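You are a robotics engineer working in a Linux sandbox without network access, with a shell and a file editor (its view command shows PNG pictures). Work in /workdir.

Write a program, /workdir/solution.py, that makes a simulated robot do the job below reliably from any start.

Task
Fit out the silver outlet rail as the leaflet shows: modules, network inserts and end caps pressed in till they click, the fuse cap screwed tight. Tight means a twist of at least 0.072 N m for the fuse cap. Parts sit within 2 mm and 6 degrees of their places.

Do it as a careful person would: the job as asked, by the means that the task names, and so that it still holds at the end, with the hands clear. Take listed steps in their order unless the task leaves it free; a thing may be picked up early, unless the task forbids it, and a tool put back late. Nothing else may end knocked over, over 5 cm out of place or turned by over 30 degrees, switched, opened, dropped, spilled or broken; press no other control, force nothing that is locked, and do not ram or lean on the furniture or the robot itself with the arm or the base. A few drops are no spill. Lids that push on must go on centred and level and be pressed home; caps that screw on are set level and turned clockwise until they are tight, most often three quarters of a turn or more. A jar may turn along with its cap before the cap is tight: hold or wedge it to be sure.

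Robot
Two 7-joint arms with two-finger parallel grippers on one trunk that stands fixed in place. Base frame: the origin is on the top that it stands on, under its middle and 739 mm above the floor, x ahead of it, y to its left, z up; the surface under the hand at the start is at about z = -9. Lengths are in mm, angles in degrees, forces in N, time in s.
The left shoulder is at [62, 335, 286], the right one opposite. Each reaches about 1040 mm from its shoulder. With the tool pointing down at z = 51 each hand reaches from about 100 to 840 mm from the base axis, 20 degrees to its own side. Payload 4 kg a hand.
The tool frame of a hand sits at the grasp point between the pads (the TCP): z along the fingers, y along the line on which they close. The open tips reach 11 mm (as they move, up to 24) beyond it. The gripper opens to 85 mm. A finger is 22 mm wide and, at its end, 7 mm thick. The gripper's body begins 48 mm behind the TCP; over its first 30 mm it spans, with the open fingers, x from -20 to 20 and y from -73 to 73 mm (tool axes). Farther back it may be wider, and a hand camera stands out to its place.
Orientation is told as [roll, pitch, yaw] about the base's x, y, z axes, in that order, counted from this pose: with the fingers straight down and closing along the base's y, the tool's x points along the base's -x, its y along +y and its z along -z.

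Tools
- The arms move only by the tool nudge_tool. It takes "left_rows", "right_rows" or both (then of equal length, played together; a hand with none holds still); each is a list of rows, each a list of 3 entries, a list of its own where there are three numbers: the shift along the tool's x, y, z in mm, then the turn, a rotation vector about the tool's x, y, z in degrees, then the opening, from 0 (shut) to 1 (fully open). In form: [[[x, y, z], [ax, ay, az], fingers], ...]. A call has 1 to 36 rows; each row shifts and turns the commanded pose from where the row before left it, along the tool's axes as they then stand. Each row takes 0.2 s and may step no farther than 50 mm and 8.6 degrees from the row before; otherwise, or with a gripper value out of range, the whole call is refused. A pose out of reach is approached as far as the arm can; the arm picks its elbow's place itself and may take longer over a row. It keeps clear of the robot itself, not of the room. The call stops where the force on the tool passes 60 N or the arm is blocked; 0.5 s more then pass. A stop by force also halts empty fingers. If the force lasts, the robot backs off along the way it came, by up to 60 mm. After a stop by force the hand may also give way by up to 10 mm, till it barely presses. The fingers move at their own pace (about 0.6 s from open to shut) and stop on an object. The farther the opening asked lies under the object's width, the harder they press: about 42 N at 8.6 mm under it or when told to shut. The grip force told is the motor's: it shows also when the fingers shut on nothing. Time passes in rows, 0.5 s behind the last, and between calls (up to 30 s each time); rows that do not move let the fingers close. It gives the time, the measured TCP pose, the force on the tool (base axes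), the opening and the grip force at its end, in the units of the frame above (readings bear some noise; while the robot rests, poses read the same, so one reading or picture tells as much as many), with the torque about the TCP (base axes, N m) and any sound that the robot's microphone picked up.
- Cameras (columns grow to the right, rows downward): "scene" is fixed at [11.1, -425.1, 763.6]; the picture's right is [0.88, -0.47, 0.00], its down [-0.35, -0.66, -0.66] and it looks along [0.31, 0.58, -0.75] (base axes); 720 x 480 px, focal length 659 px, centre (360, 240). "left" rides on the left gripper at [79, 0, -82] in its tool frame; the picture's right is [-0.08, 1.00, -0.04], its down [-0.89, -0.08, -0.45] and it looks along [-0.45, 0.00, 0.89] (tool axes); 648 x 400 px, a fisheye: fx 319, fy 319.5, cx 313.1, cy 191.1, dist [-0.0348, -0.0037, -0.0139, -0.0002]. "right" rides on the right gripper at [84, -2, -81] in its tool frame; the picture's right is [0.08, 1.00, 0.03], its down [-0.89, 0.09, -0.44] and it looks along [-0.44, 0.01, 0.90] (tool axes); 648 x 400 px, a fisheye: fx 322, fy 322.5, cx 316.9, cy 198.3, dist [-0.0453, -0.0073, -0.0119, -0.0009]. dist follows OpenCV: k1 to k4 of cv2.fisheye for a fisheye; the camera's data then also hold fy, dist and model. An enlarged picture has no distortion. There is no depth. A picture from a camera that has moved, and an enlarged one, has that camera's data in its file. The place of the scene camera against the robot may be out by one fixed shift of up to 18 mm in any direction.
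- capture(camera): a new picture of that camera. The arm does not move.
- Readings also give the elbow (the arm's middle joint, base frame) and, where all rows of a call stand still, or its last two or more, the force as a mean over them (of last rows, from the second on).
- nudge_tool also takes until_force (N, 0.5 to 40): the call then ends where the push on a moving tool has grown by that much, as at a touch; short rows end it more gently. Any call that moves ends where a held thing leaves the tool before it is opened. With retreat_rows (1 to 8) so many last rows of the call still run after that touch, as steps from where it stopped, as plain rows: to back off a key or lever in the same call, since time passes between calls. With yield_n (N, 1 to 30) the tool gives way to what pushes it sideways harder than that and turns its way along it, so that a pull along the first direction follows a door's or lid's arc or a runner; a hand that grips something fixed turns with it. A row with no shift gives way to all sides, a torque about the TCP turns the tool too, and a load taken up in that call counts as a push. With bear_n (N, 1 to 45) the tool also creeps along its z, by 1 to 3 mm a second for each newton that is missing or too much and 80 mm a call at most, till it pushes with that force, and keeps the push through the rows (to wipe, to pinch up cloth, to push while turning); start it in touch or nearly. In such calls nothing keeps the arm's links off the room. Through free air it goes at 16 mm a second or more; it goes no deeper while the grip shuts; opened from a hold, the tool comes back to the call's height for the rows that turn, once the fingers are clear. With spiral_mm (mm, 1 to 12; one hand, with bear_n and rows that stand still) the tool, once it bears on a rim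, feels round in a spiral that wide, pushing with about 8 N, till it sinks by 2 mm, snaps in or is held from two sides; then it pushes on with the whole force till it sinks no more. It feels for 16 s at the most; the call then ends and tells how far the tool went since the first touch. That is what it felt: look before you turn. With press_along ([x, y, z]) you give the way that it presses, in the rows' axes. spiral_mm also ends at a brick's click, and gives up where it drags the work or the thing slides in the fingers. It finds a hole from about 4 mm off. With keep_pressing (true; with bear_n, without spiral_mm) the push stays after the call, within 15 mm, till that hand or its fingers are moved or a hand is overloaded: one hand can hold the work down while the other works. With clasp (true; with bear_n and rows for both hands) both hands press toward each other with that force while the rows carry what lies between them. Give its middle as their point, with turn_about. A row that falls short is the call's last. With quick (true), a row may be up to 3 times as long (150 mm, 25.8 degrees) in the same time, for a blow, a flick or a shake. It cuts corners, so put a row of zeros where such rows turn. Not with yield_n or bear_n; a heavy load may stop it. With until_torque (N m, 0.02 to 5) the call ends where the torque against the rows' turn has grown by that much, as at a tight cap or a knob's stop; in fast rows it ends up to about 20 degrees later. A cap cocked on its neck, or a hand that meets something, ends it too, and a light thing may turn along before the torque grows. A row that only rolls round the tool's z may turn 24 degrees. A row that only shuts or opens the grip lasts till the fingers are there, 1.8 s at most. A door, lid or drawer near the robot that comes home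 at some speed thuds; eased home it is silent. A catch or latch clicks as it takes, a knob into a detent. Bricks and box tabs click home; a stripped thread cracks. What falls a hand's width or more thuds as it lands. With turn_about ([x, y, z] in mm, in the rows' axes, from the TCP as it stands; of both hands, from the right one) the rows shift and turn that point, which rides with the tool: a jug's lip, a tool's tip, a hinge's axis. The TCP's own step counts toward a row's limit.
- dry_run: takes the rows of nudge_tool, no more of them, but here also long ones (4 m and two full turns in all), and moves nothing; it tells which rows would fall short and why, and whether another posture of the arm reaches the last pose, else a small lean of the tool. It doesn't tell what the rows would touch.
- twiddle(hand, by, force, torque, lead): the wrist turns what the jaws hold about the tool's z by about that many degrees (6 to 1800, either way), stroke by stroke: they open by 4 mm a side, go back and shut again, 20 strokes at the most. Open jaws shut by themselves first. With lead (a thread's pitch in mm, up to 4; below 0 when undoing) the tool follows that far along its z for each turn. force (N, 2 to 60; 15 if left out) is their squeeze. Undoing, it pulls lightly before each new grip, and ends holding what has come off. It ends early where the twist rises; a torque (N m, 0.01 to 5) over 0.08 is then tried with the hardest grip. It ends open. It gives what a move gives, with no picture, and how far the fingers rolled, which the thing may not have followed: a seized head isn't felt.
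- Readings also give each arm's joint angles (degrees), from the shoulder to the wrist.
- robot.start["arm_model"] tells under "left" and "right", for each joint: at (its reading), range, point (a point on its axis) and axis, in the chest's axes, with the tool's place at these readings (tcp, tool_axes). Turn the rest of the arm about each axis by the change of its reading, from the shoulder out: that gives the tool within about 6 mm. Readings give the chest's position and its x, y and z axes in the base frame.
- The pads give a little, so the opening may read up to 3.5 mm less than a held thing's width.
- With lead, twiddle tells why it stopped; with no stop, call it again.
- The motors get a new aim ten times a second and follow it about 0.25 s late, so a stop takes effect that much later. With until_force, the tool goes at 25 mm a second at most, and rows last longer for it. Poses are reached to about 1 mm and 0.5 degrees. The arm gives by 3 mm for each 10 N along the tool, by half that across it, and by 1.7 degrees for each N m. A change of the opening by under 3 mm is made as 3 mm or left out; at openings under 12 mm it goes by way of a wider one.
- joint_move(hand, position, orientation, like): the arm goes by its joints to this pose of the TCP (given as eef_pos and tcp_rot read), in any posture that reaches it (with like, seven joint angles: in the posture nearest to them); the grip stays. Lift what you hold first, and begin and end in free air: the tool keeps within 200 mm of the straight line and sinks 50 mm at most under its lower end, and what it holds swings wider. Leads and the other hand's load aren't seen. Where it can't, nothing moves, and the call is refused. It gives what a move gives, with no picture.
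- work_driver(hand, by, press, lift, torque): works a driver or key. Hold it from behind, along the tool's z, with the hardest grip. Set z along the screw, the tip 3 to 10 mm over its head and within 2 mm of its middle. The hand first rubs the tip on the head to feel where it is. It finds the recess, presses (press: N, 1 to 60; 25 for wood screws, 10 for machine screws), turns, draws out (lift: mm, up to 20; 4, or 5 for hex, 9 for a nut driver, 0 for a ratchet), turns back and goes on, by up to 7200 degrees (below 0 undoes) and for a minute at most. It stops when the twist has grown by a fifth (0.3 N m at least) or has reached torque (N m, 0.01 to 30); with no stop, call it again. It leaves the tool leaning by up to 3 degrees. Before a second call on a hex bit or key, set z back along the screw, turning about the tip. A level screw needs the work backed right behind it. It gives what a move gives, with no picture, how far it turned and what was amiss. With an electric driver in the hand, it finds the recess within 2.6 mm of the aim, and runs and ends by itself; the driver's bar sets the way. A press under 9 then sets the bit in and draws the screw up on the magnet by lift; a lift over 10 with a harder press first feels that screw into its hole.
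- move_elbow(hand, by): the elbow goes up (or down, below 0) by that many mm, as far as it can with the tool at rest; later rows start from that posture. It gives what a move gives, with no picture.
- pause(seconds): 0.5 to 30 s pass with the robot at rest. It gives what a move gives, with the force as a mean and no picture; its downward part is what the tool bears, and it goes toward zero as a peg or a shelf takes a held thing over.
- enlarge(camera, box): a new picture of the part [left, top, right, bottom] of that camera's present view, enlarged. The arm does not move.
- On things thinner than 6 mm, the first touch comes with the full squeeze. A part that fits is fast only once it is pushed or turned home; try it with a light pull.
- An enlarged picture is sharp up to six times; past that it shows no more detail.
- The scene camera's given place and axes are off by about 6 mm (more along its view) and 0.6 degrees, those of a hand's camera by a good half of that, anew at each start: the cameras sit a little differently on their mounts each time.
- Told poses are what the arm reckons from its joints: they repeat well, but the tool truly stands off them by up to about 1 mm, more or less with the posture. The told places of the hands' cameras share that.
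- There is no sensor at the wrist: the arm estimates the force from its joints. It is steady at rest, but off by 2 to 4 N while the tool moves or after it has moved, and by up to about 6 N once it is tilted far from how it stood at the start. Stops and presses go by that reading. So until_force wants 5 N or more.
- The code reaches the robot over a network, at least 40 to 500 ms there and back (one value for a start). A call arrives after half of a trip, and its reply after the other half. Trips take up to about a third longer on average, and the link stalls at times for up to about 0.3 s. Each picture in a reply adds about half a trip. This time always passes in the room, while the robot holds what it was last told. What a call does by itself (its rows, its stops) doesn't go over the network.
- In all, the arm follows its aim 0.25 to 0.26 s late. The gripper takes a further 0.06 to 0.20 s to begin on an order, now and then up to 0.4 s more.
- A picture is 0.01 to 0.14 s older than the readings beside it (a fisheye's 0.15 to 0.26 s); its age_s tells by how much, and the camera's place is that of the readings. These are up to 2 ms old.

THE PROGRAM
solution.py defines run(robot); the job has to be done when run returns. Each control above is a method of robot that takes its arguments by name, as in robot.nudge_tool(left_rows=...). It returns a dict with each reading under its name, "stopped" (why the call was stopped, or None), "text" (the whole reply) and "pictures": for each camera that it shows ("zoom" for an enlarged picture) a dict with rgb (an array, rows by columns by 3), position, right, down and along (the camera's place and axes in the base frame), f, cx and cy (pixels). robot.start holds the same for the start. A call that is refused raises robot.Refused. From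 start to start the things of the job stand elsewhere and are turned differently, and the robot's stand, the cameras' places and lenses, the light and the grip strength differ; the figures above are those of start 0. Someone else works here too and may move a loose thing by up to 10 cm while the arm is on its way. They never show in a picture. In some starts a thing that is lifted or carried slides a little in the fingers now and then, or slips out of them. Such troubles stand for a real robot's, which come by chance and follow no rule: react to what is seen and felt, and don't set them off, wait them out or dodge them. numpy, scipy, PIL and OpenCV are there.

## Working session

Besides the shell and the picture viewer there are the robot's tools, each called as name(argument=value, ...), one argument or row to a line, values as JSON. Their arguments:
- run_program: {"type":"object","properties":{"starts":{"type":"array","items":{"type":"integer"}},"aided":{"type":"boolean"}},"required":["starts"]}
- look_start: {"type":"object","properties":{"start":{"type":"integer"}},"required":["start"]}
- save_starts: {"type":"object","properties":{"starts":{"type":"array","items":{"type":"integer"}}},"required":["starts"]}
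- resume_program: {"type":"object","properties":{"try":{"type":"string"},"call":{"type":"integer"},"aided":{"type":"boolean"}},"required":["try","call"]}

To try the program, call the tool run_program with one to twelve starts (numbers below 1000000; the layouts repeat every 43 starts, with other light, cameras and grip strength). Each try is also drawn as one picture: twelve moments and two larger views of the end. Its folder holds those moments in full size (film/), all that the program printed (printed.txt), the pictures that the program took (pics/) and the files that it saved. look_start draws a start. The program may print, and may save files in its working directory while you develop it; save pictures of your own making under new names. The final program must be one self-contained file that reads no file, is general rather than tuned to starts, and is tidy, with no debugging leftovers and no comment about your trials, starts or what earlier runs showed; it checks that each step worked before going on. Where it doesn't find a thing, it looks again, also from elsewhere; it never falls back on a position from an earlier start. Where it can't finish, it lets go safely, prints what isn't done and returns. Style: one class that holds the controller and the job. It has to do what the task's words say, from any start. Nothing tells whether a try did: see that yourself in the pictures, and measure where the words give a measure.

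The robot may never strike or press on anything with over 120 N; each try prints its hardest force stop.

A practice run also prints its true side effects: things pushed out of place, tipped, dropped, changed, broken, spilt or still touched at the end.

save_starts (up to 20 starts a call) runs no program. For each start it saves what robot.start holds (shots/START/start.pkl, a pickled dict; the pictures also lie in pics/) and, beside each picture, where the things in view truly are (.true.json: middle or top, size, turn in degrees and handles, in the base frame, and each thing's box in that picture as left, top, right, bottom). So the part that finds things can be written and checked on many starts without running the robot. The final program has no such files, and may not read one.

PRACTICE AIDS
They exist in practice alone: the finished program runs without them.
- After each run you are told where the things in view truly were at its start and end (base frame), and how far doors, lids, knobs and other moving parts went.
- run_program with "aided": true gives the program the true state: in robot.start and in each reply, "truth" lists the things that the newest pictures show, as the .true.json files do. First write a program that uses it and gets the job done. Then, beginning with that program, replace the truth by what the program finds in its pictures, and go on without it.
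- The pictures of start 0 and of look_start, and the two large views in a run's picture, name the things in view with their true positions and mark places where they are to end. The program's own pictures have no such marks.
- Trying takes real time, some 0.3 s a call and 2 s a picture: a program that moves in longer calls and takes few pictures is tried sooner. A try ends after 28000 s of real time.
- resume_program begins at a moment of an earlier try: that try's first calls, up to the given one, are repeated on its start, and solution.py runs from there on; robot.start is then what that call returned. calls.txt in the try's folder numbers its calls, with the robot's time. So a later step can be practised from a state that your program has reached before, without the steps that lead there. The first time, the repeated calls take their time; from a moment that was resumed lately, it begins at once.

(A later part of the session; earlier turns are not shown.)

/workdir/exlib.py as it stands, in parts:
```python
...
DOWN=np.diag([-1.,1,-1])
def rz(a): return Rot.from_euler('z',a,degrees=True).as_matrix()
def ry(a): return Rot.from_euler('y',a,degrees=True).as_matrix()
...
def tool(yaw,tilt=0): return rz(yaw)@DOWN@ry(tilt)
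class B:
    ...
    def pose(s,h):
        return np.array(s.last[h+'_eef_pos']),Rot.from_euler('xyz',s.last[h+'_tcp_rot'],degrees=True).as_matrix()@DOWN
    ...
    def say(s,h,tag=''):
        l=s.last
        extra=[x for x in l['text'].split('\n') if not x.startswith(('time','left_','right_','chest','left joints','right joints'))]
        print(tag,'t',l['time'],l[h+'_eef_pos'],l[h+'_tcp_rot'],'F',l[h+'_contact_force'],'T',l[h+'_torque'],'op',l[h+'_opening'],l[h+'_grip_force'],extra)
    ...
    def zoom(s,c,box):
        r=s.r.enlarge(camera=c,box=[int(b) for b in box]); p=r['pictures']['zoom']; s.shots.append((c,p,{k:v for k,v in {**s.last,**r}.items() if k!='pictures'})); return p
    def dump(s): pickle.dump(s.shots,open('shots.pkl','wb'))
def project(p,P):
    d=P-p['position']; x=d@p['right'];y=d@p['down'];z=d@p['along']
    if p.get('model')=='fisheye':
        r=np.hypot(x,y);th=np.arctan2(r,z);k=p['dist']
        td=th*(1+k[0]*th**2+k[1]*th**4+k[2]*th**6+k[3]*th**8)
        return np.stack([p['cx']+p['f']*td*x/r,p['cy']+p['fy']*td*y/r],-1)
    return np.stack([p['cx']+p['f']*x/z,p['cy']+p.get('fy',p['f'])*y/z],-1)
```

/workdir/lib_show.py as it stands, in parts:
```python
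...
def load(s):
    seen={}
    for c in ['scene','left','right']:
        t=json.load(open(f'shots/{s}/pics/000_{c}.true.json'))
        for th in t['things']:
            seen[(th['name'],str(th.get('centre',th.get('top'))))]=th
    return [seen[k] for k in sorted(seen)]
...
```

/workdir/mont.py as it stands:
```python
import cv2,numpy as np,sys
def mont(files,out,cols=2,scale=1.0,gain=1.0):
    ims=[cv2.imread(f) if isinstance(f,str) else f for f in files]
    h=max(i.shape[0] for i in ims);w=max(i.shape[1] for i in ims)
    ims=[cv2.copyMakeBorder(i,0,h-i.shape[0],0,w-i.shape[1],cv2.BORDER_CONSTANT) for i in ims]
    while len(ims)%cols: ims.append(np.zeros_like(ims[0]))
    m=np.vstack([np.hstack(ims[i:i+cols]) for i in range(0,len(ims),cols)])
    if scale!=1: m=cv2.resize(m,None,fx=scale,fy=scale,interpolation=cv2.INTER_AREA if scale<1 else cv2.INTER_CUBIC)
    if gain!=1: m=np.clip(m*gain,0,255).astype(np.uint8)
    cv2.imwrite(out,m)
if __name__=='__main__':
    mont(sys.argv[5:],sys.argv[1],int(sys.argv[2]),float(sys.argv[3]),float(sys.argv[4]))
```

run_program(
  starts=[11],
  aided=true,
)

```text
start 11: the program ran to its end; ended at 28 s after 25 calls; force stops 0; side effects: none; picture: runs/008_start11/film.png
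truly, at the start (base frame, mm): black switch module middle [375.0, -186.0, 19.0], turned 110.0 degrees; grey fuse module middle [483.0, 119.0, 19.0], turned -76.0 degrees; white mains module middle [422.0, 175.0, 21.0], turned 138.0 degrees; white mains module middle [458.0, -91.0, 21.0], turned -177.0 degrees; red backup module middle [436.0, -21.0, 21.0], turned -75.0 degrees; green charger module middle [334.0, 9.0, 21.0], turned -63.0 degrees; yellow video module middle [328.0, 264.0, 15.0], turned -81.0 degrees; teal data module middle [352.0, -89.0, 21.0], turned 6.0 degrees; fuse cap middle [455.0, -209.0, 18.0], turned -135.0 degrees; network insert middle [382.0, -234.0, 12.0], turned 76.0 degrees; blue end cap middle [329.0, 175.0, 14.0], turned -2.0 degrees; network insert middle [360.0, -306.0, 12.0], turned 160.0 degrees; blue end cap middle [459.0, -270.0, 14.0], turned -22.0 degrees; outlet rail leaflet middle [625.0, -52.0, 131.0], turned -90.0 degrees; outlet kit board middle [331.0, -50.0, 8.0], turned -90.0 degrees; teal t-shirt middle [310.0, -466.0, 39.0], its own corners (two of the hem, then the upper outer ends) [[446.0, -511.0, 0.0], [310.0, -485.0, 0.0], [396.0, -390.0, 1.0], [379.0, -545.0, -1.0]], the middle of its top edge [170.0, -457.0, 7.0], 13% lying open
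truly, at the end (base frame, mm): black switch module middle [375.0, -186.0, 19.0], turned 110.0 degrees; grey fuse module middle [483.0, 119.0, 19.0], turned -76.0 degrees; white mains module middle [422.0, 175.0, 21.0], turned 138.0 degrees; white mains module middle [458.0, -91.0, 21.0], turned -177.0 degrees; red backup module middle [436.0, -21.0, 21.0], turned -75.0 degrees; green charger module middle [334.0, 9.0, 21.0], turned -63.0 degrees; yellow video module middle [326.0, 257.0, 15.0], turned -89.0 degrees; teal data module middle [352.0, -89.0, 21.0], turned 6.0 degrees; fuse cap middle [455.0, -209.0, 18.0], turned -135.0 degrees; network insert middle [382.0, -234.0, 12.0], turned 76.0 degrees; blue end cap middle [329.0, 175.0, 14.0], turned -2.0 degrees; network insert middle [360.0, -306.0, 12.0], turned 160.0 degrees; blue end cap middle [459.0, -270.0, 14.0], turned -22.0 degrees; teal t-shirt middle [310.0, -466.0, 39.0], its own corners (two of the hem, then the upper outer ends) [[446.0, -511.0, 0.0], [310.0, -485.0, 0.0], [396.0, -390.0, 1.0], [379.0, -545.0, -1.0]], the middle of its top edge [170.0, -457.0, 7.0], 13% lying open; outlet kit board middle [331.0, -50.0, 8.0], turned -90.0 degrees; outlet rail middle [255.0, -50.0, 22.0], turned -90.0 degrees
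5] F [1.5, 2.9, 0.6] T [0.15, 0.08, 0.33] op 85.3 0.0 ['left hand out of reach, approached as far as the arm can: row 4 (row 4: joint 2, 7 at its end (1 is at the shoulder); short by 20.0 mm and 2.0 degrees)', 'the left upper arm leant on something, up to 72 N', 'hardest press of base, trunk or arm so far: 71 N', 'stops so far: 1', 'stopped in row 4 (left hand): the arm was blocked (upper arm on something outside); the commanded pose is now the measured one']
go err [-39.1  94.5  37.3] [ -7.9  -5.7 -29.6] t 16.3 [340.9, 144.5, 367.3] [-176.4, 20.9, -88.1] F [0.3, 2.3, -0.6] T [0.13, 0.17, 0.42] op 85.3 0.0 ['left hand out of reach, approached as far as the arm can: row 1 (row 1: joint 2, 7 at its end (1 is at the shoulder); short by 12.0 mm and 4.0 degrees)', 'the left upper arm leant on something, up to 70 N', 'hardest press of base, trunk or arm so far: 71 N', 'stops so far: 2', 'stopped in row 2 (left hand): the arm was blocked (upper arm on something outside); the commanded pose is now the measured one']
go err [-34.4 124.8 144.6] [-37.3  -2.8  -0.6] t 17.8 [345.6, 124.8, 344.6] [-176.9, 26.7, -88.3] F [0.5, 1.5, 0.5] T [0.03, 0.18, 0.35] op 85.3 0.0 ['the left upper arm leant on something, up to 40 N', 'hardest press of base, trunk or arm so far: 71 N', 'stops so far: 3', 'stopped in row 3 (left hand): the arm was blocked; the commanded pose is now the measured one']
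go err [-0.3 -0.5 -0.1] [-0.2 -0.1  7.4] t 21.7 [379.7, -330.5, 199.9] [0.1, -0.2, -82.6] F [-0.2, -2.2, 0.5] T [0.37, 0.05, -0.03] op 85.3 0.0 ['right hand out of reach, approached as far as the arm can: row 12 (row 12: joint 6, 7 at its end (1 is at the shoulder); short by 1.0 mm and 7.0 degrees)', 'hardest press of base, trunk or arm so far: 71 N', 'stops so far: 3']
fingers 85 t 22.6 [379.8, -330.5, 199.9] [0.1, -0.1, -82.6] F [0.4, -2.1, 0.9] T [0.37, 0.17, -0.01] op 85.3 0.0 ['hardest press of base, trunk or arm so far: 71 N', 'stops so far: 3']
fingers 55 t 24.4 [379.7, -330.5, 199.8] [0.1, -0.1, -82.6] F [0.5, -2.1, 0.8] T [0.37, 0.19, 0.0] op 55.1 0.0 ['hardest press of base, trunk or arm so far: 71 N', 'stops so far: 3']
fingers 30 t 25.9 [379.7, -330.5, 199.8] [0.1, -0.1, -82.6] F [0.4, -2.1, 0.8] T [0.38, 0.17, 0.0] op 30.2 0.0 ['hardest press of base, trunk or arm so far: 71 N', 'stops so far: 3']
fingers 0 t 28.0 [379.7, -330.5, 199.8] [0.1, -0.1, -82.6] F [0.5, -2.1, 0.6] T [0.36, 0.2, 0.0] op 0.0 65.9 ['hardest press of base, trunk or arm so far: 71 N', 'stops so far: 3']
```

```bash
cd /workdir; P=runs/008_start11/pics; ls $P/*.png | tr '\n' ' '; ls runs/008_start11; python3 mont.py v/a.png 3 0.9 1.4 $(ls $P/*left.png | grep -v 000_ | head -6)
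```

```text
runs/008_start11/pics/000_left.png runs/008_start11/pics/000_right.png runs/008_start11/pics/000_scene.png runs/008_start11/pics/005_left.png runs/008_start11/pics/006_zoom.png runs/008_start11/pics/009_left.png runs/008_start11/pics/011_left.png runs/008_start11/pics/013_left.png runs/008_start11/pics/016_left.png runs/008_start11/pics/018_left.png runs/008_start11/pics/019_zoom.png runs/008_start11/pics/023_zoom.png runs/008_start11/pics/025_zoom.png runs/008_start11/pics/027_zoom.png runs/008_start11/pics/030_zoom.png calls.txt
film
film.png
pics
printed.txt
shots.pkl
solution.py
```

View /workdir/v/a.png

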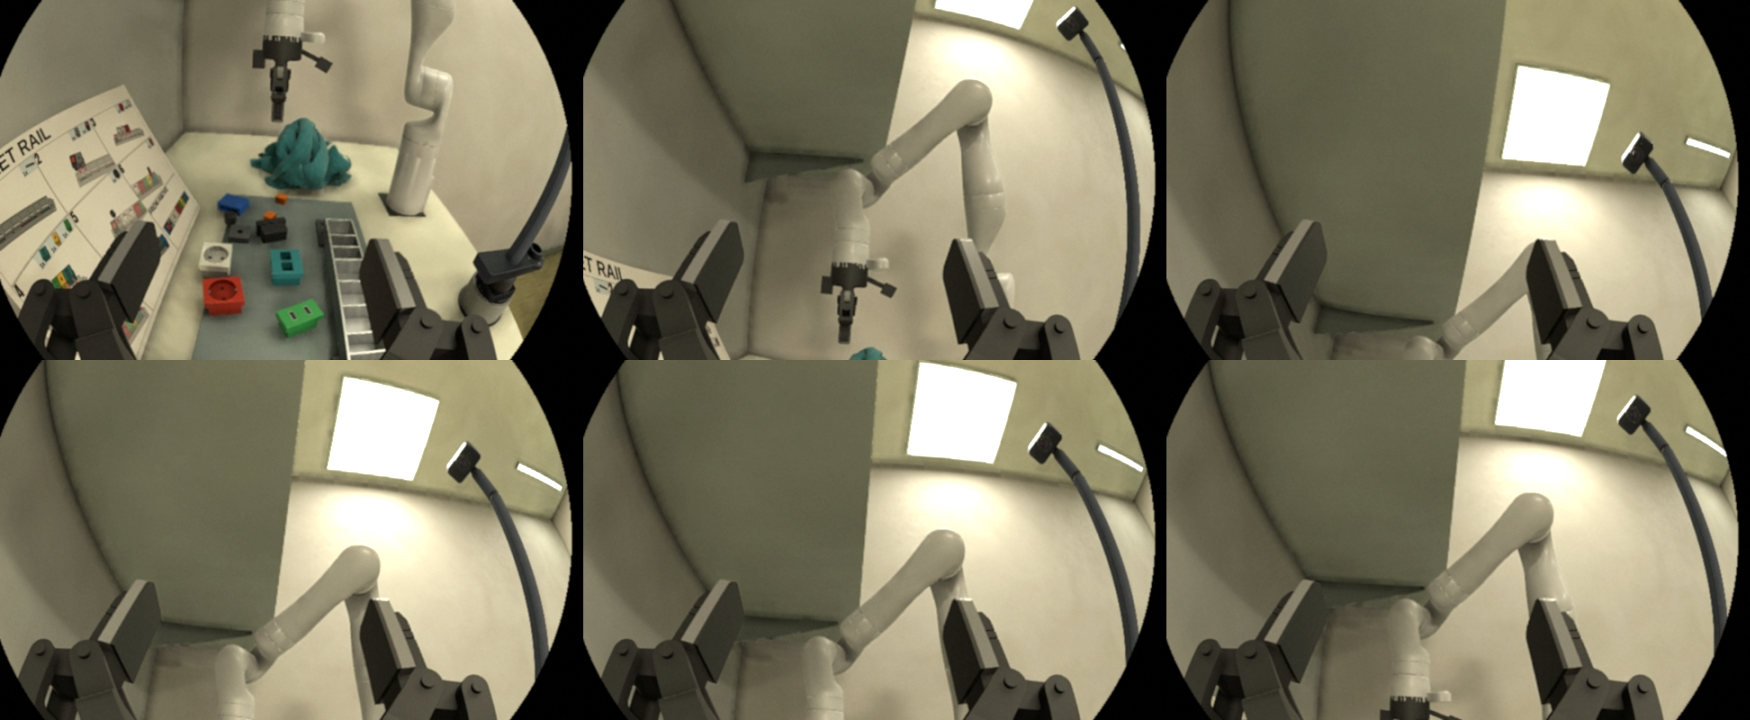

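```bash
cd /workdir && cat >> exlib.py <<'E'
def ray(p,uv):
    uv=np.asarray(uv,float); x=(uv[...,0]-p['cx'])/p['f']; y=(uv[...,1]-p['cy'])/p.get('fy',p['f'])
    z=np.ones_like(x)
    if p.get('model')=='fisheye':
        td=np.hypot(x,y); th=td.copy(); k=p['dist']
        for _ in range(20): th=td/(1+k[0]*th**2+k[1]*th**4+k[2]*th**6+k[3]*th**8)
        x,y,z=np.sin(th)*x/td,np.sin(th)*y/td,np.cos(th)
    return x[...,None]*p['right']+y[...,None]*p['down']+z[...,None]*p['along']
E
cat > ld.py <<'E'
import json,cv2,numpy as np
def pic(f):
    p=json.load(open(f.replace('.png','.json'))); p={k:(np.array(v) if isinstance(v,list) else v) for k,v in p.items()}; p['rgb']=cv2.imread(f)[...,::-1].copy(); return p
E
python3 -c "
from exlib import *; from ld import pic; from mont import mont
p=pic('runs/008_start11/pics/011_left.png')
for uv in [(376,2),(350,190),(323,344),(70,80),(100,240),(168,335)]:
    d=ray(p,uv); print(uv,(p['position']+d*(710-p['position'][2])/d[2]).round())
p=pic('runs/008_start11/pics/009_left.png')
for uv in [(369,2),(335,150),(110,30),(185,166)]:
    d=ray(p,uv); print(uv,(p['position']+d*(710-p['position'][2])/d[2]).round())
# gripper side view
def view(f,o,ex,ez,rng=(-130,130,-330,40),k=3):
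    p=pic(f); u,v=np.meshgrid(np.arange(rng[0],rng[1],1/k),np.arange(rng[2],rng[3],1/k)); P=np.array(o)+u[...,None]*ex+v[...,None]*ez
    uv=project(p,P).astype(np.float32); im=cv2.remap(p['rgb'][...,::-1].copy(),uv[...,0],uv[...,1],cv2.INTER_CUBIC); im=np.clip(im*1.6,0,255).astype(np.uint8)
    for x in range(-120,130,20): cv2.line(im,((x-rng[0])*k,0),((x-rng[0])*k,2000),(0,200,255),1); cv2.putText(im,str(x),((x-rng[0])*k,12),0,.4,(0,0,255))
    for z in range(-320,40,20): cv2.line(im,(0,(z-rng[2])*k),(2000,(z-rng[2])*k),(0,200,255),1); cv2.putText(im,str(z),(0,(z-rng[2])*k),0,.4,(0,0,255))
    return im
a=view('runs/007_start2/pics/012_zoom.png',[391,300.2,300],np.array([-1.,0,0]),np.array([0,0,-1.]))
b=view('runs/007_start2/pics/010_right.png',[391,300.2,300],np.array([-1.,0,0]),np.array([0,0,-1.]))
mont([a,b],'v/a.png',2)
"
```

```text
(376, 2) [309. 293. 710.]
(350, 190) [309.  13. 710.]
(323, 344) [ 302. -497.  710.]
(70, 80) [774. 202. 710.]
(100, 240) [ 828. -162.  710.]
(168, 335) [ 766. -563.  710.]
(369, 2) [307.  20. 710.]
(335, 150) [ 314. -414.  710.]
(110, 30) [757. -14. 710.]
(185, 166) [ 751. -550.  710.]
```

View /workdir/v/a.png

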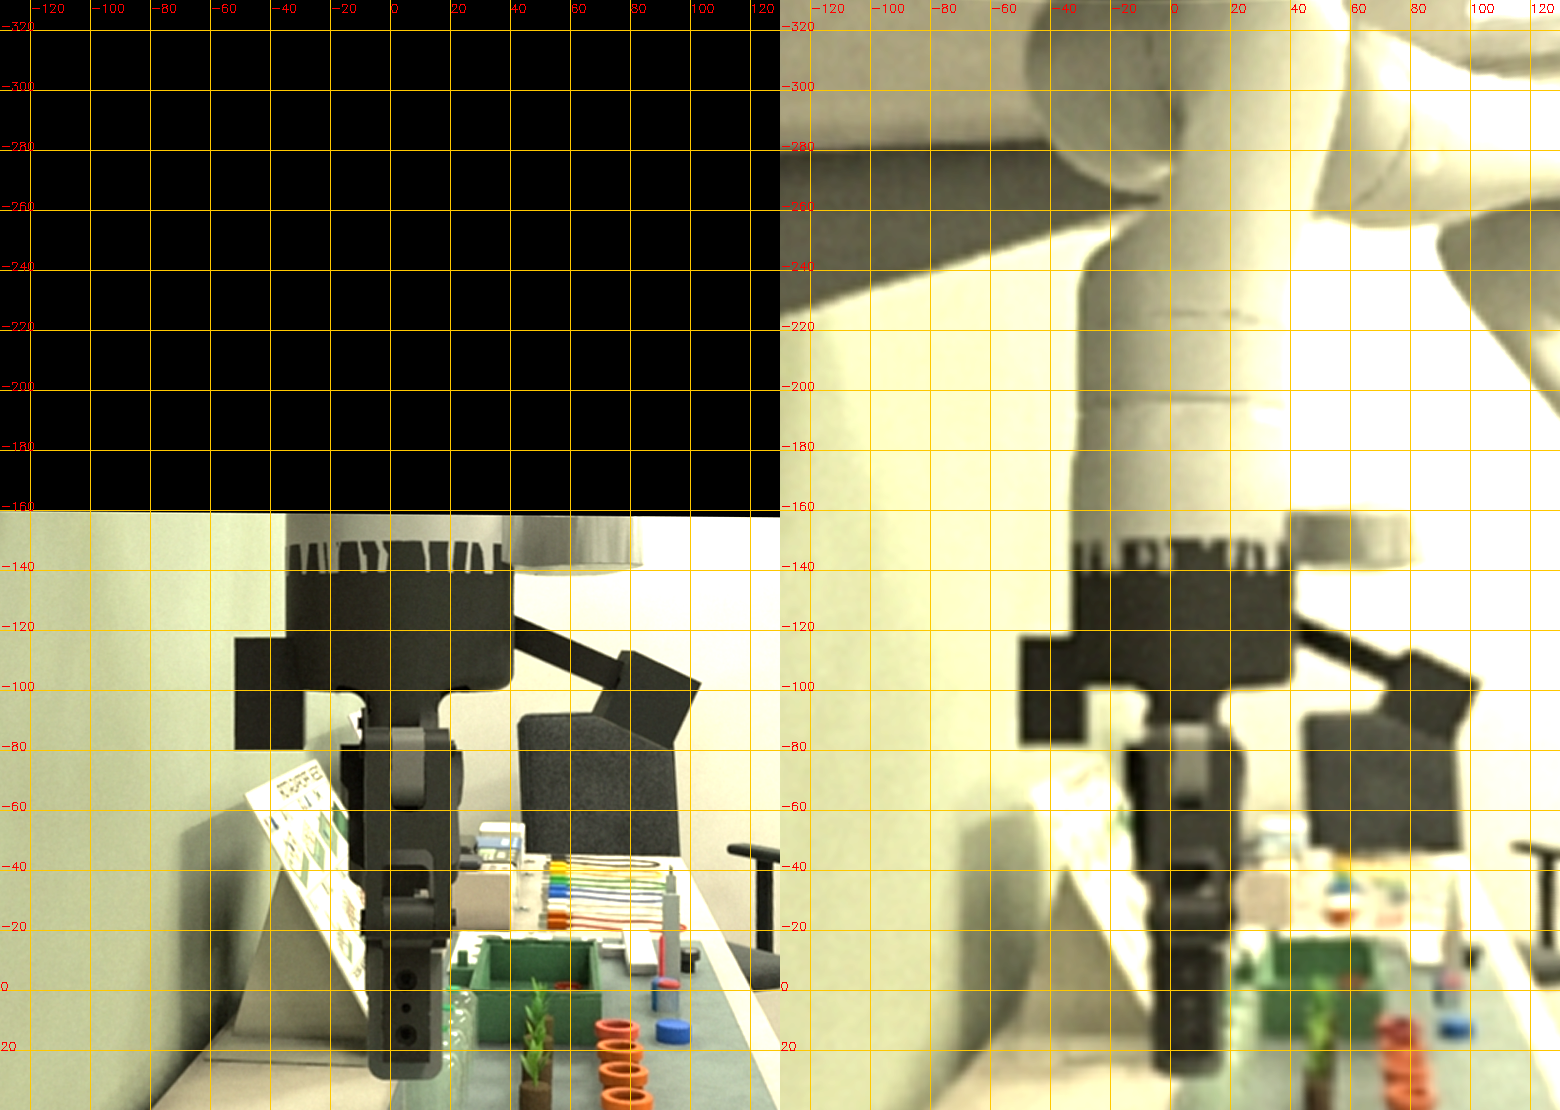

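```bash
cd /workdir && cat >> exlib.py <<'E'
SIGN={'left':np.array([-1,1,1,1,1,1,1.]),'right':np.array([1,1,-1,1,-1,1,-1.])}
SH={'left':np.array([60,330,285.8]),'right':np.array([60,-330,285.8])}
L1,L2,L3=420.8,314.3,309.5
def fk(h,q):
    a=np.array(q)*SIGN[h]
    R=rz(a[0]); p=SH[h]+R@[0,5.4,0]; R=R@ry(a[1]); p=p+R@[0,6.4,L1/2]; R=R@rz(a[2]); p=p+R@[0,-6.4,L1/2]; E=p
    R=R@ry(a[3]); p=p+R@[0,-6.4,L2]; W=p; R=R@rz(a[4])@ry(a[5])@rz(a[6]+180)
    return p+R@[0,0,L3],R,E,W
def ik(h,p,R,psi=0):
    W=p-R[:,2]*L3; d=W-SH[h]; D=np.linalg.norm(d); n=d/D
    c=(D*D-L1*L1-L2*L2)/(2*L1*L2)
    if abs(c)>1: return None
    q4=np.degrees(np.arccos(c)); al=np.degrees(np.arccos((L1*L1+D*D-L2*L2)/(2*L1*D)))
    R3=rz(np.degrees(np.arctan2(n[1],n[0])))@ry(np.degrees(np.arccos(n[2])))@rz(psi)@ry(-al)
    a=Rot.from_matrix(R3).as_euler('ZYZ',degrees=True)
    w=Rot.from_matrix((R3@ry(q4)).T@R@rz(180)).as_euler('ZYZ',degrees=True)
    return np.r_[a,q4,w]*SIGN[h]
LIM=np.array([175,126,175,145,175,117,175])
def posture(h,p,R):
    out=-1 if h=='left' else 1
    for psi in (15,0,30,-15,45,-30):
        q=ik(h,np.array(p,float),R,psi*out)
        if q is not None and (abs(q)<LIM-[8,8,8,3,8,8,15]).all(): return q
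def rpy(R): return Rot.from_matrix(R@DOWN).as_euler('xyz',degrees=True).tolist()
def jm(s,h,p,R,tag='jm'):
    q=posture(h,p,R)
    if q is None: print('no posture',p); return False
    q0=np.array(s.last[h+'_joint angles']); t0=s.last['time']
    try: s.last=s.r.joint_move(hand=h,position=[float(x) for x in p],orientation=rpy(R),like=q.tolist())
    except s.r.Refused as e: print('refused',p,e); return False
    pp,RR=s.pose(h)
    s.say(h,tag+' dt %.1f dq %.0f qerr %s err %s %s'%(s.last['time']-t0,abs(q-q0).max(),(s.last[h+'_joint angles']-q).round(),(pp-p).round(1),Rot.from_matrix(RR@R.T).as_rotvec(degrees=True).round(1)))
    return True
B.jm=jm
def aim(s,h,target,yaw,tilt,dist):
    R=tool(yaw,tilt); d=R@np.array([-0.42,0,0.907]); return np.array(target)-d*dist-R@np.array([81,0,-82.]),R
def shoot(s,h,target,radius):
    if not hasattr(s,'mount'):
        s.mount={}
        for k in ('left','right'):
            c=s.r.start['pictures'][k]; p=np.array(s.r.start[k+'_eef_pos']); R=Rot.from_euler('xyz',s.r.start[k+'_tcp_rot'],degrees=True).as_matrix()@DOWN
            s.mount[k]=(R.T@(c['position']-p),[R.T@c[a] for a in('right','down','along')])
    p,R=s.pose(h); c=dict(s.r.start['pictures'][h]); c['position']=p+R@s.mount[h][0]; c['right'],c['down'],c['along']=[R@a for a in s.mount[h][1]]
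    uv=project(c,np.array(target,float)); r=max(54,c['f']*radius/np.linalg.norm(c['position']-target))
    return s.zoom(h,[max(0,uv[0]-r),max(0,uv[1]-r),min(648,uv[0]+r),min(400,uv[1]+r)])
B.aim=aim; B.shoot=shoot
E
python3 -c "
from exlib import *
d=pickle.load(open('shots/2/start.pkl','rb'))
for h in ('left','right'):
    p,R,E,W=fk(h,d['arm_model'][h]['at']); print(p.round(1),d[h+'_eef_pos'],E.round(),d[h+'_elbow'],np.round(rpy(R),1))
def jac(h,q):
    p,R,_,_=fk(h,q); J=[]
    for i in range(7):
        e=np.zeros(7); e[i]=.01; p2,R2,_,_=fk(h,q+e); J.append(np.r_[(p2-p),Rot.from_matrix(R2@R.T).as_rotvec()*300]/.01)
    return np.array(J).T
def track(h,q,p1,R1):
    q=np.array(q); p0,R0,_,_=fk(h,q); rv=Rot.from_matrix(R1@R0.T).as_rotvec()
    for t in np.linspace(0,1,40):
        p,R,_,_=fk(h,q); e=np.r_[p0+(p1-p0)*t-p,Rot.from_matrix(Rot.from_rotvec(rv*t).as_matrix()@R0@R.T).as_rotvec()*300]
        q=q+np.linalg.pinv(jac(h,q))@e
    return q
print(track('left',d['left_joint angles'],np.array([391.2, 339.6, 352.8]),tool(-.8)).round(1),[-60.6, 38.4, -106.2, 93.6, 36.9, 97.5, 136.4])
print(track('right',d['right_joint angles'],np.array([516.9, -327.8, 283.1]),tool(-.2)).round(1),[-28.3, 27.8, -44.9, 83.1, 19.6, 77.0, 162.1])
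d=pickle.load(open('shots/11/start.pkl','rb')); S=pickle.load(open('runs/008_start11/shots.pkl','rb'))
q=track('right',d['right_joint angles'],np.array([380,-330,200.]),tool(0)); print(d['right_joint angles'],q.round(1),S[0][2]['right_joint angles'])
q=track('left',d['left_joint angles'],np.array([380,200,260.]),tool(90));q=track('left',q,np.array([380,150,260.]),tool(90,90)); print(q.round(1),S[0][2]['left_joint angles'])
for s in range(0,43,4):
  d=pickle.load(open(f'shots/{s}/start.pkl','rb'))
  print([ (fk(h,d['arm_model'][h]['at'])[0]-d[h+'_eef_pos']).round(1) for h in ('left','right')], d['arm_model']['left']['point'][0],d['arm_model']['right']['point'][0],d['chest position'],d['left_eef_pos'],d['right_eef_pos'],d['left_tcp_rot'][2],d['right_tcp_rot'][2])
for h in ('left','right'):
  q=posture(h,np.array([350,0,100.]),tool(90)); print(q.round(),fk(h,q)[0].round(),fk(h,q)[2].round())
"
```

```text
[393.9 237.2 305.5] [393.4, 237.0, 305.3] [227. 503. 632.] [226.9, 503.1, 631.7] [-0.   0.  -0.1]
[ 531.6 -165.4  220.9] [516.5, -168.4, 230.4] [ 297. -348.  633.] [289.0, -362.0, 638.0] [0. 0. 0.]
[ -61.    38.4 -106.6   93.8   36.9   97.2  136.4] [-60.6, 38.4, -106.2, 93.6, 36.9, 97.5, 136.4]
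[-28.7  24.9 -44.4  85.3  17.6  76.9 162.9] [-28.3, 27.8, -44.9, 83.1, 19.6, 77.0, 162.1]
[35.1, 35.8, 66.6, 87.6, -33.1, 78.6, -145.9] [  55.5   26.9   74.9  116.3  -30.3   60.  -146. ] [60.1, 21.3, 78.3, 119.4, -24.5, 58.5, -149.2]
[-29.   47.8  -9.2 125.9 -66.6  86.4 171.2] [-29.3, 47.5, -9.5, 125.9, -66.5, 86.1, 171.1]
[array([0.2, 0.2, 0.1]), array([  5.8, -25.8, -17.7])] [60.0, 330.0, -128.3] [60.0, -330.0, -128.3] [-0.1, 0.2, 285.8] [429.2, 164.0, 251.7] [425.2, -176.1, 306.6] 0.2 0.0
[array([ 0.1,  0.6, -0. ]), array([-25.2,  15.7,  17. ])] [60.0, 330.0, -128.3] [60.0, -330.0, -128.3] [0.1, 0.3, 285.8] [373.4, -43.6, 270.5] [451.0, -544.3, 278.9] -0.2 0.0
[array([ 0.4, -0. ,  0. ]), array([-26.3,  13.7,  17.3])] [60.0, 330.0, -128.3] [60.0, -330.0, -128.3] [-0.1, -0.1, 285.8] [374.2, -39.3, 226.8] [468.4, -518.8, 277.9] 0.1 0.1
[array([ 0.3,  0.1, -0. ]), array([ 2.7, -4.9, -2.8])] [60.0, 330.0, -128.3] [60.0, -330.0, -128.3] [0.1, 0.1, 285.9] [376.5, -16.3, 251.4] [458.8, -633.3, 248.4] 0.1 0.1
[array([0.3, 0.2, 0.1]), array([ 3.7, -4.4, -1.7])] [60.0, 330.0, -128.3] [60.0, -330.0, -128.3] [-0.1, 0.1, 285.8] [541.6, 46.0, 260.1] [443.1, -476.9, 250.5] 0.0 0.0
[array([0.4, 0.2, 0.1]), array([ 27. ,  17.9, -15.2])] [60.0, 330.0, -128.3] [60.0, -330.0, -128.3] [-0.2, 0.1, 285.7] [542.2, 213.4, 227.5] [362.0, -103.3, 331.0] 0.1 0.0
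[array([0.2, 0.6, 0.1]), array([-11.3, -20.7, -19.4])] [60.0, 330.0, -128.3] [60.0, -330.0, -128.3] [0.1, -0.0, 285.8] [459.8, 13.7, 222.9] [450.1, -494.8, 307.4] 0.0 -0.2
[array([ 0.2,  0.1, -0. ]), array([ 31.6,  -2.1, -16.5])] [60.0, 330.0, -128.3] [60.0, -330.0, -128.3] [0.1, -0.1, 285.6] [459.6, 16.4, 227.1] [425.6, -338.7, 279.1] 0.1 0.0
[array([0.3, 0.2, 0.1]), array([-25.9,  14.6,  17.1])] [60.0, 330.0, -128.3] [60.0, -330.0, -128.3] [0.1, -0.2, 285.5] [454.4, -70.1, 220.2] [448.6, -535.1, 268.9] 0.0 0.0
[array([0.2, 0.2, 0.2]), array([ 2.1, -1.9, -0.2])] [60.0, 330.0, -128.3] [60.0, -330.0, -128.3] [0.1, 0.0, 285.8] [496.8, 220.3, 274.0] [427.5, -169.6, 283.7] 0.0 -0.1
[array([0.1, 0.2, 0. ]), array([ 16.6,   7.3, -12.7])] [60.0, 330.0, -128.3] [60.0, -330.0, -128.3] [0.0, -0.0, 285.8] [470.7, 272.5, 316.9] [530.1, -121.5, 304.3] 0.1 0.0
[ 31.  35. -26. 105.  21.  45.  22.] [346.   3. 103.] [267. 212. 633.]
[  31.   35.  -26.  105.   21.   45. -158.] [354.   3.  97.] [ 264. -200.  630.]
```

```bash
cd /workdir && python3 - <<'E'
s=open('exlib.py').read()
s=s.replace("a=np.array(q)*SIGN[h]\n","a=np.array(q)*SIGN[h]; m=1 if h=='left' else -1\n").replace("[0,5.4,0]","[0,5.4*m,0]").replace("[0,6.4,L1/2]","[0,6.4*m,L1/2]").replace("[0,-6.4,L1/2]","[0,-6.4*m,L1/2]").replace("[0,-6.4,L2]","[0,-6.4*m,L2]")
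open('exlib.py','w').write(s)
E
python3 -c "
from exlib import *
for s in range(0,43,8):
  d=pickle.load(open(f'shots/{s}/start.pkl','rb'))
  print([ (fk(h,d['arm_model'][h]['at'])[0]-d[h+'_eef_pos']).round(1) for h in ('left','right')])
"
cat exlib.py - > solution.py <<'E'
import time,os
def run(robot):
    b=B(robot); T=robot.start['truth']; t0=time.time()
    if isinstance(T,dict): print(T.keys()); T=T['things']
    bd=[t for t in T if 'board' in t['name']][0]; s=bd['size'][0]/540; a=bd['yaw']; C=np.array(bd['centre']); Rb=rz(a)
    park={'left':[330,450,220],'right':[330,-400,220]}
    for h in park: b.jm(h,park[h],tool(60 if h=='left' else -60))
    for h in ('left','right'):
        m=1 if h=='left' else -1
        tg=[(C+Rb@[x*s,-75*s,25],60) for x in (-120,0,120)]
        seen=set()
        for t in T:
            if any(w in t['name'] for w in ('module','cap','insert')) and ((t['centre'][1]-C[1])*m>0) and (t['name'],t['tilt']>45) not in seen:
                seen.add((t['name'],t['tilt']>45)); tg.append((np.array(t['centre']),max(t['size'])*.8))
        for yaw in (40,130,220,300):
            for c,r in tg:
                p,R=b.aim(h,c,a+90+yaw*m,-12,220)
                if b.jm(h,p,R): b.shoot(h,c,r); b.shots[-1][2]['target']=c
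        b.jm(h,park[h],tool(60*m))
    b.shots.append(T); b.dump(); print('real',time.time()-t0,os.cpu_count())
E
```

```text
[array([0.2, 0.2, 0.1]), array([ 0.3, -0.4,  0.2])]
[array([ 0.4, -0. ,  0. ]), array([-0.5, -0.5, -0.1])]
[array([0.3, 0.2, 0.1]), array([-0.2, -0.5, -0. ])]
[array([0.2, 0.6, 0.1]), array([ 0.5, -0.2,  0.2])]
[array([0.3, 0.2, 0.1]), array([-0.3, -0.2,  0. ])]
[array([0.1, 0.2, 0. ]), array([ 0. , -0.3, -0.1])]
```

run_program(
  starts=[2,15],
  aided=true,
)

```text
start 2: the program ran to its end; ended at 218 s after 137 calls; force stops 0; side effects: pressed on wall shelf with the arm or base; picture: runs/009_start2/film.png
truly, at the start (base frame, mm): black switch module middle [388.0, 14.0, 21.0], turned -34.0 degrees; grey fuse module middle [476.0, 412.0, 17.0], turned -99.0 degrees; white mains module middle [436.0, 151.0, 24.0], turned 10.0 degrees; white mains module middle [472.0, 72.0, 24.0], turned 172.0 degrees; red backup module middle [320.0, 385.0, 24.0], turned 99.0 degrees; green charger module middle [321.0, 308.0, 24.0], turned 24.0 degrees; yellow video module middle [365.0, 196.0, 24.0], turned -42.0 degrees; teal data module middle [343.0, 74.0, 24.0], turned 167.0 degrees; fuse cap middle [456.0, 7.0, 22.0], turned -121.0 degrees; network insert middle [472.0, -62.0, 14.0], turned -163.0 degrees; blue end cap middle [425.0, 322.0, 16.0], turned 24.0 degrees; network insert middle [492.0, -79.0, 14.0], turned -97.0 degrees; blue end cap middle [407.0, -94.0, 16.0], turned 161.0 degrees; teal t-shirt middle [371.0, -290.0, 41.0], its own corners (two of the hem, then the upper outer ends) [[512.0, -314.0, 1.0], [374.0, -308.0, 1.0], [445.0, -202.0, 2.0], [452.0, -358.0, 0.0]], the middle of its top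 edge [232.0, -301.0, 9.0], 13% lying open; outlet rail leaflet middle [622.0, 167.0, 132.0], turned -82.0 degrees; outlet kit board middle [331.0, 124.0, 9.0], turned -82.0 degrees
truly, at the end (base frame, mm): black switch module middle [388.0, 14.0, 21.0], turned -34.0 degrees; grey fuse module middle [476.0, 412.0, 17.0], turned -99.0 degrees; white mains module middle [436.0, 151.0, 24.0], turned 10.0 degrees; white mains module middle [472.0, 72.0, 24.0], turned 172.0 degrees; red backup module middle [320.0, 385.0, 24.0], turned 99.0 degrees; green charger module middle [321.0, 308.0, 24.0], turned 24.0 degrees; yellow video module middle [365.0, 196.0, 24.0], turned -42.0 degrees; teal data module middle [343.0, 74.0, 24.0], turned 167.0 degrees; fuse cap middle [456.0, 7.0, 22.0], turned -121.0 degrees; network insert middle [472.0, -62.0, 14.0], turned -163.0 degrees; blue end cap middle [425.0, 322.0, 16.0], turned 24.0 degrees; network insert middle [492.0, -79.0, 14.0], turned -97.0 degrees; blue end cap middle [407.0, -94.0, 16.0], turned 161.0 degrees; teal t-shirt middle [371.0, -290.0, 41.0], its own corners (two of the hem, then the upper outer ends) [[512.0, -314.0, 1.0], [374.0, -308.0, 1.0], [445.0, -202.0, 2.0], [452.0, -358.0, 0.0]], the middle of its top edge [232.0, -301.0, 9.0], 13% lying open; outlet rail leaflet middle [622.0, 167.0, 132.0], turned -82.0 degrees; outlet kit board middle [331.0, 124.0, 9.0], turned -82.0 degrees
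1 -0.3] [-0.  -0.1  0.2] t 191.3 [256.1, -47.5, 146.3] [-0.1, -12.0, 68.2] F [-0.8, 1.9, -0.2] T [-0.16, -0.07, -0.02] op 85.1 0.1 ['the left forearm leant on something, up to 10 N', 'hardest press of base, trunk or arm so far: 237 N', 'stops so far: 23']
jm dt 1.9 dq 16 qerr [ 1.  0.  1. -0. -1.  0.  1.] err [ 0.   0.5 -0.4] [-0.1  0.   0.2] t 193.2 [374.7, -18.5, 133.2] [0.0, -11.9, 68.2] F [0.8, 1.3, 0.7] T [-0.11, 0.02, 0.01] op 85.1 0.1 ['the left forearm leant on something, up to 12 N', 'hardest press of base, trunk or arm so far: 237 N', 'stops so far: 23']
jm dt 2.0 dq 20 qerr [ 2. -0.  3. -0. -3.  0.  2.] err [ 0.5 -0.5 -0.1] [-0.1 -0.1  0.1] t 195.2 [459.2, 38.5, 136.5] [-0.1, -11.9, 68.1] F [0.3, 0.9, 1.0] T [-0.09, 0.12, 0.03] op 85.1 0.1 ['the left forearm leant on something, up to 13 N', 'hardest press of base, trunk or arm so far: 237 N', 'stops so far: 23']
jm dt 2.0 dq 18 qerr [ 2. -0.  3.  0. -2. -0.  2.] err [-0.9  0.2 -0.1] [-0.  -0.3  0.1] t 197.2 [328.8, 41.2, 136.5] [-0.3, -12.1, 68.2] F [-0.5, 0.1, -0.2] T [0.11, -0.05, 0.01] op 85.1 0.0 ['the left forearm leant on something, up to 14 N', 'hardest press of base, trunk or arm so far: 237 N', 'stops so far: 23']
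jm dt 2.1 dq 20 qerr [ 1. -0.  1.  0. -1.  0.  1.] err [ 0.1 -0.  -0.4] [-0.  -0.1  0.2] t 199.3 [442.8, -26.0, 134.2] [-0.1, -12.0, 68.2] F [-0.9, 4.0, 0.9] T [-0.56, -0.3, -0.01] op 85.1 0.1 ['the left forearm leant on something, up to 11 N', 'hardest press of base, trunk or arm so far: 237 N', 'stops so far: 23']
jm dt 2.5 dq 30 qerr [ 1.  1.  1. -1. -1.  0.  1.] err [-0.4 -0.3 -0. ] [-0.3  0.1  0.1] t 201.8 [458.3, -95.3, 126.6] [0.0, -11.7, 68.1] F [-0.7, 1.1, 1.0] T [-0.04, -0.13, -0.06] op 85.1 0.0 ['the left forearm leant on something, up to 9 N', 'hardest press of base, trunk or arm so far: 237 N', 'stops so far: 23']
jm dt 1.7 dq 14 qerr [ 1.  1.  1. -1. -0. -0.  1.] err [ 0.4 -0.6  0.1] [ 0.1 -0.2  0.1] t 203.5 [394.1, -127.6, 128.7] [-0.1, -12.2, 68.1] F [1.4, 1.9, -0.4] T [-0.22, 0.13, 0.11] op 85.1 0.0 ['the left forearm leant on something, up to 13 N', 'hardest press of base, trunk or arm so far: 237 N', 'stops so far: 23']
jm dt 14.6 dq 269 qerr [ 4.  3.  4. -1.  3.  0. -2.] err [ 0.1 -0.1 -0.5] [ 0.  -0.2 -0.1] t 218.1 [330.1, -400.1, 219.5] [0.2, -0.1, -60.1] F [1.7, 1.4, -0.6] T [-0.13, 0.32, 0.04] op 85.1 0.0 ['the left forearm leant on something, up to 13 N', 'hardest press of base, trunk or arm so far: 237 N', 'stops so far: 23']
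real 165.9551796913147 2

start 15: the program ran to its end; ended at 198 s after 137 calls; force stops 0; side effects: pressed on wall shelf with the arm or base; picture: runs/009_start15/film.png
truly, at the start (base frame, mm): black switch module middle [366.0, -170.0, 10.0], turned -76.0 degrees; grey fuse module middle [214.0, 139.0, 13.0], turned 27.0 degrees; white mains module middle [419.0, -98.0, 13.0], turned 32.0 degrees; white mains module middle [334.0, -115.0, 13.0], turned 36.0 degrees; red backup module middle [232.0, 76.0, 13.0], turned 101.0 degrees; green charger module middle [289.0, 175.0, 13.0], turned -49.0 degrees; yellow video module middle [295.0, -61.0, 13.0], turned -155.0 degrees; teal data module middle [389.0, 4.0, 13.0], turned 90.0 degrees; fuse cap middle [523.0, -119.0, 4.0], turned 147.0 degrees; network insert middle [409.0, -238.0, 7.0], turned 77.0 degrees; blue end cap middle [311.0, 99.0, 16.0], turned 13.0 degrees; network insert middle [384.0, -335.0, 4.0], turned -61.0 degrees; blue end cap middle [487.0, -207.0, 5.0], turned 122.0 degrees; teal t-shirt middle [502.0, -465.0, 32.0], its own corners (two of the hem, then the upper outer ends) [[642.0, -433.0, -8.0], [512.0, -481.0, -8.0], [537.0, -355.0, -7.0], [602.0, -497.0, -8.0]], the middle of its top edge [378.0, -528.0, 0.0], 13% lying open; outlet rail leaflet middle [544.0, 73.0, 123.0], turned -58.0 degrees; outlet kit board middle [307.0, -97.0, -1.0], turned -59.0 degrees
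truly, at the end (base frame, mm): black switch module middle [366.0, -170.0, 10.0], turned -76.0 degrees; grey fuse module middle [214.0, 139.0, 13.0], turned 27.0 degrees; white mains module middle [419.0, -98.0, 13.0], turned 32.0 degrees; white mains module middle [334.0, -115.0, 13.0], turned 36.0 degrees; red backup module middle [232.0, 76.0, 13.0], turned 101.0 degrees; green charger module middle [289.0, 175.0, 13.0], turned -49.0 degrees; yellow video module middle [295.0, -61.0, 13.0], turned -155.0 degrees; teal data module middle [389.0, 4.0, 13.0], turned 90.0 degrees; fuse cap middle [523.0, -119.0, 4.0], turned 147.0 degrees; network insert middle [409.0, -238.0, 7.0], turned 77.0 degrees; blue end cap middle [311.0, 99.0, 16.0], turned 13.0 degrees; network insert middle [384.0, -335.0, 4.0], turned -61.0 degrees; blue end cap middle [487.0, -207.0, 5.0], turned 122.0 degrees; teal t-shirt middle [502.0, -465.0, 32.0], its own corners (two of the hem, then the upper outer ends) [[642.0, -433.0, -8.0], [512.0, -481.0, -8.0], [537.0, -355.0, -7.0], [602.0, -497.0, -8.0]], the middle of its top edge [378.0, -528.0, 0.0], 13% lying open; outlet rail leaflet middle [544.0, 73.0, 123.0], turned -58.0 degrees; outlet rail middle [244.0, -134.0, 13.0], turned -59.0 degrees
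: 86 N', 'stops so far: 34']
jm dt 6.3 dq 101 qerr [-4.  0. -4. -0.  1. -0. -1.] err [ 0.2 -0.4  0.1] [ 0.1  0.1 -0.1] t 167.3 [185.0, -70.4, 136.7] [0.1, -12.1, 90.9] F [1.4, 0.8, -0.4] T [-0.11, 0.25, 0.06] op 85.2 0.0 ['hardest press of base, trunk or arm so far: 86 N', 'stops so far: 34']
no posture [ 245.00027724 -170.20979513  136.60127571]
jm dt 5.7 dq 101 qerr [ 4.  1.  5. -1.  0.  0.  1.] err [-0.1 -0.3 -0.2] [-0.2  0.3 -0.1] t 173.0 [305.1, -270.7, 136.4] [0.3, -11.8, 90.8] F [-0.4, 1.8, -0.4] T [-0.32, 0.0, -0.08] op 85.2 0.0 ['hardest press of base, trunk or arm so far: 86 N', 'stops so far: 34']
jm dt 2.4 dq 25 qerr [-2.  2. -3. -1.  4.  0. -3.] err [ 0.8  0.1 -0. ] [0. 0. 0.] t 175.4 [367.4, -205.5, 122.6] [0.0, -12.0, 91.0] F [-1.7, -0.6, -0.9] T [0.04, -0.29, -0.15] op 85.2 0.1 ['hardest press of base, trunk or arm so far: 86 N', 'stops so far: 34']
jm dt 2.0 dq 18 qerr [-1.  1. -1. -1.  2.  0. -1.] err [ 0.5 -0.  -0.8] [-0.1  0.1  0. ] t 177.4 [420.1, -133.6, 124.8] [0.1, -11.9, 91.0] F [-0.6, -1.4, -1.9] T [0.13, -0.3, -0.13] op 85.2 0.1 ['hardest press of base, trunk or arm so far: 86 N', 'stops so far: 34']
jm dt 2.1 dq 17 qerr [-1.  1. -2. -1.  2.  0. -1.] err [ 0.1  0.2 -0.1] [-0.   0.1 -0.1] t 179.5 [523.7, -154.4, 116.5] [0.1, -12.0, 90.9] F [-2.5, -0.9, -1.4] T [0.05, -0.31, -0.11] op 85.2 0.1 ['hardest press of base, trunk or arm so far: 86 N', 'stops so far: 34']
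jm dt 2.3 dq 25 qerr [ 3.  0.  4. -1. -2. -0.  3.] err [-0.4 -0.4  0.2] [ 0.  -0.1 -0.1] t 181.8 [409.2, -274.0, 119.8] [-0.1, -12.0, 90.9] F [3.5, 1.7, -2.6] T [-0.12, 0.56, 0.08] op 85.2 0.1 ['hardest press of base, trunk or arm so far: 86 N', 'stops so far: 34']
jm dt 2.1 dq 20 qerr [ 2.  0.  3. -1. -2. -0.  2.] err [-0.3  0.3  0.1] [ 0.1  0.  -0.1] t 183.9 [384.3, -370.3, 116.7] [0.0, -12.1, 90.9] F [2.1, -0.4, 1.0] T [-0.06, 0.27, 0.05] op 85.2 0.1 ['hardest press of base, trunk or arm so far: 86 N', 'stops so far: 34']
jm dt 2.4 dq 26 qerr [ 0.  1.  0. -1.  0.  0. -0.] err [ 0.1 -0.1 -0.3] [-0.1  0.1  0. ] t 186.3 [487.7, -242.7, 117.3] [0.1, -11.9, 91.0] F [1.2, -2.5, -2.0] T [0.45, 0.15, 0.0] op 85.2 0.1 ['hardest press of base, trunk or arm so far: 86 N', 'stops so far: 34']
jm dt 12.1 dq 216 qerr [ 6.  3.  5. -2.  3.  1. -2.] err [ 0.   0.1 -0.1] [-0.   0.2 -0.2] t 198.4 [330.0, -399.9, 219.9] [-0.2, 0.1, -60.2] F [0.2, 0.7, 0.1] T [-0.16, -0.1, -0.01] op 85.2 0.1 ['hardest press of base, trunk or arm so far: 86 N', 'stops so far: 34']
real 152.6512062549591 2
```

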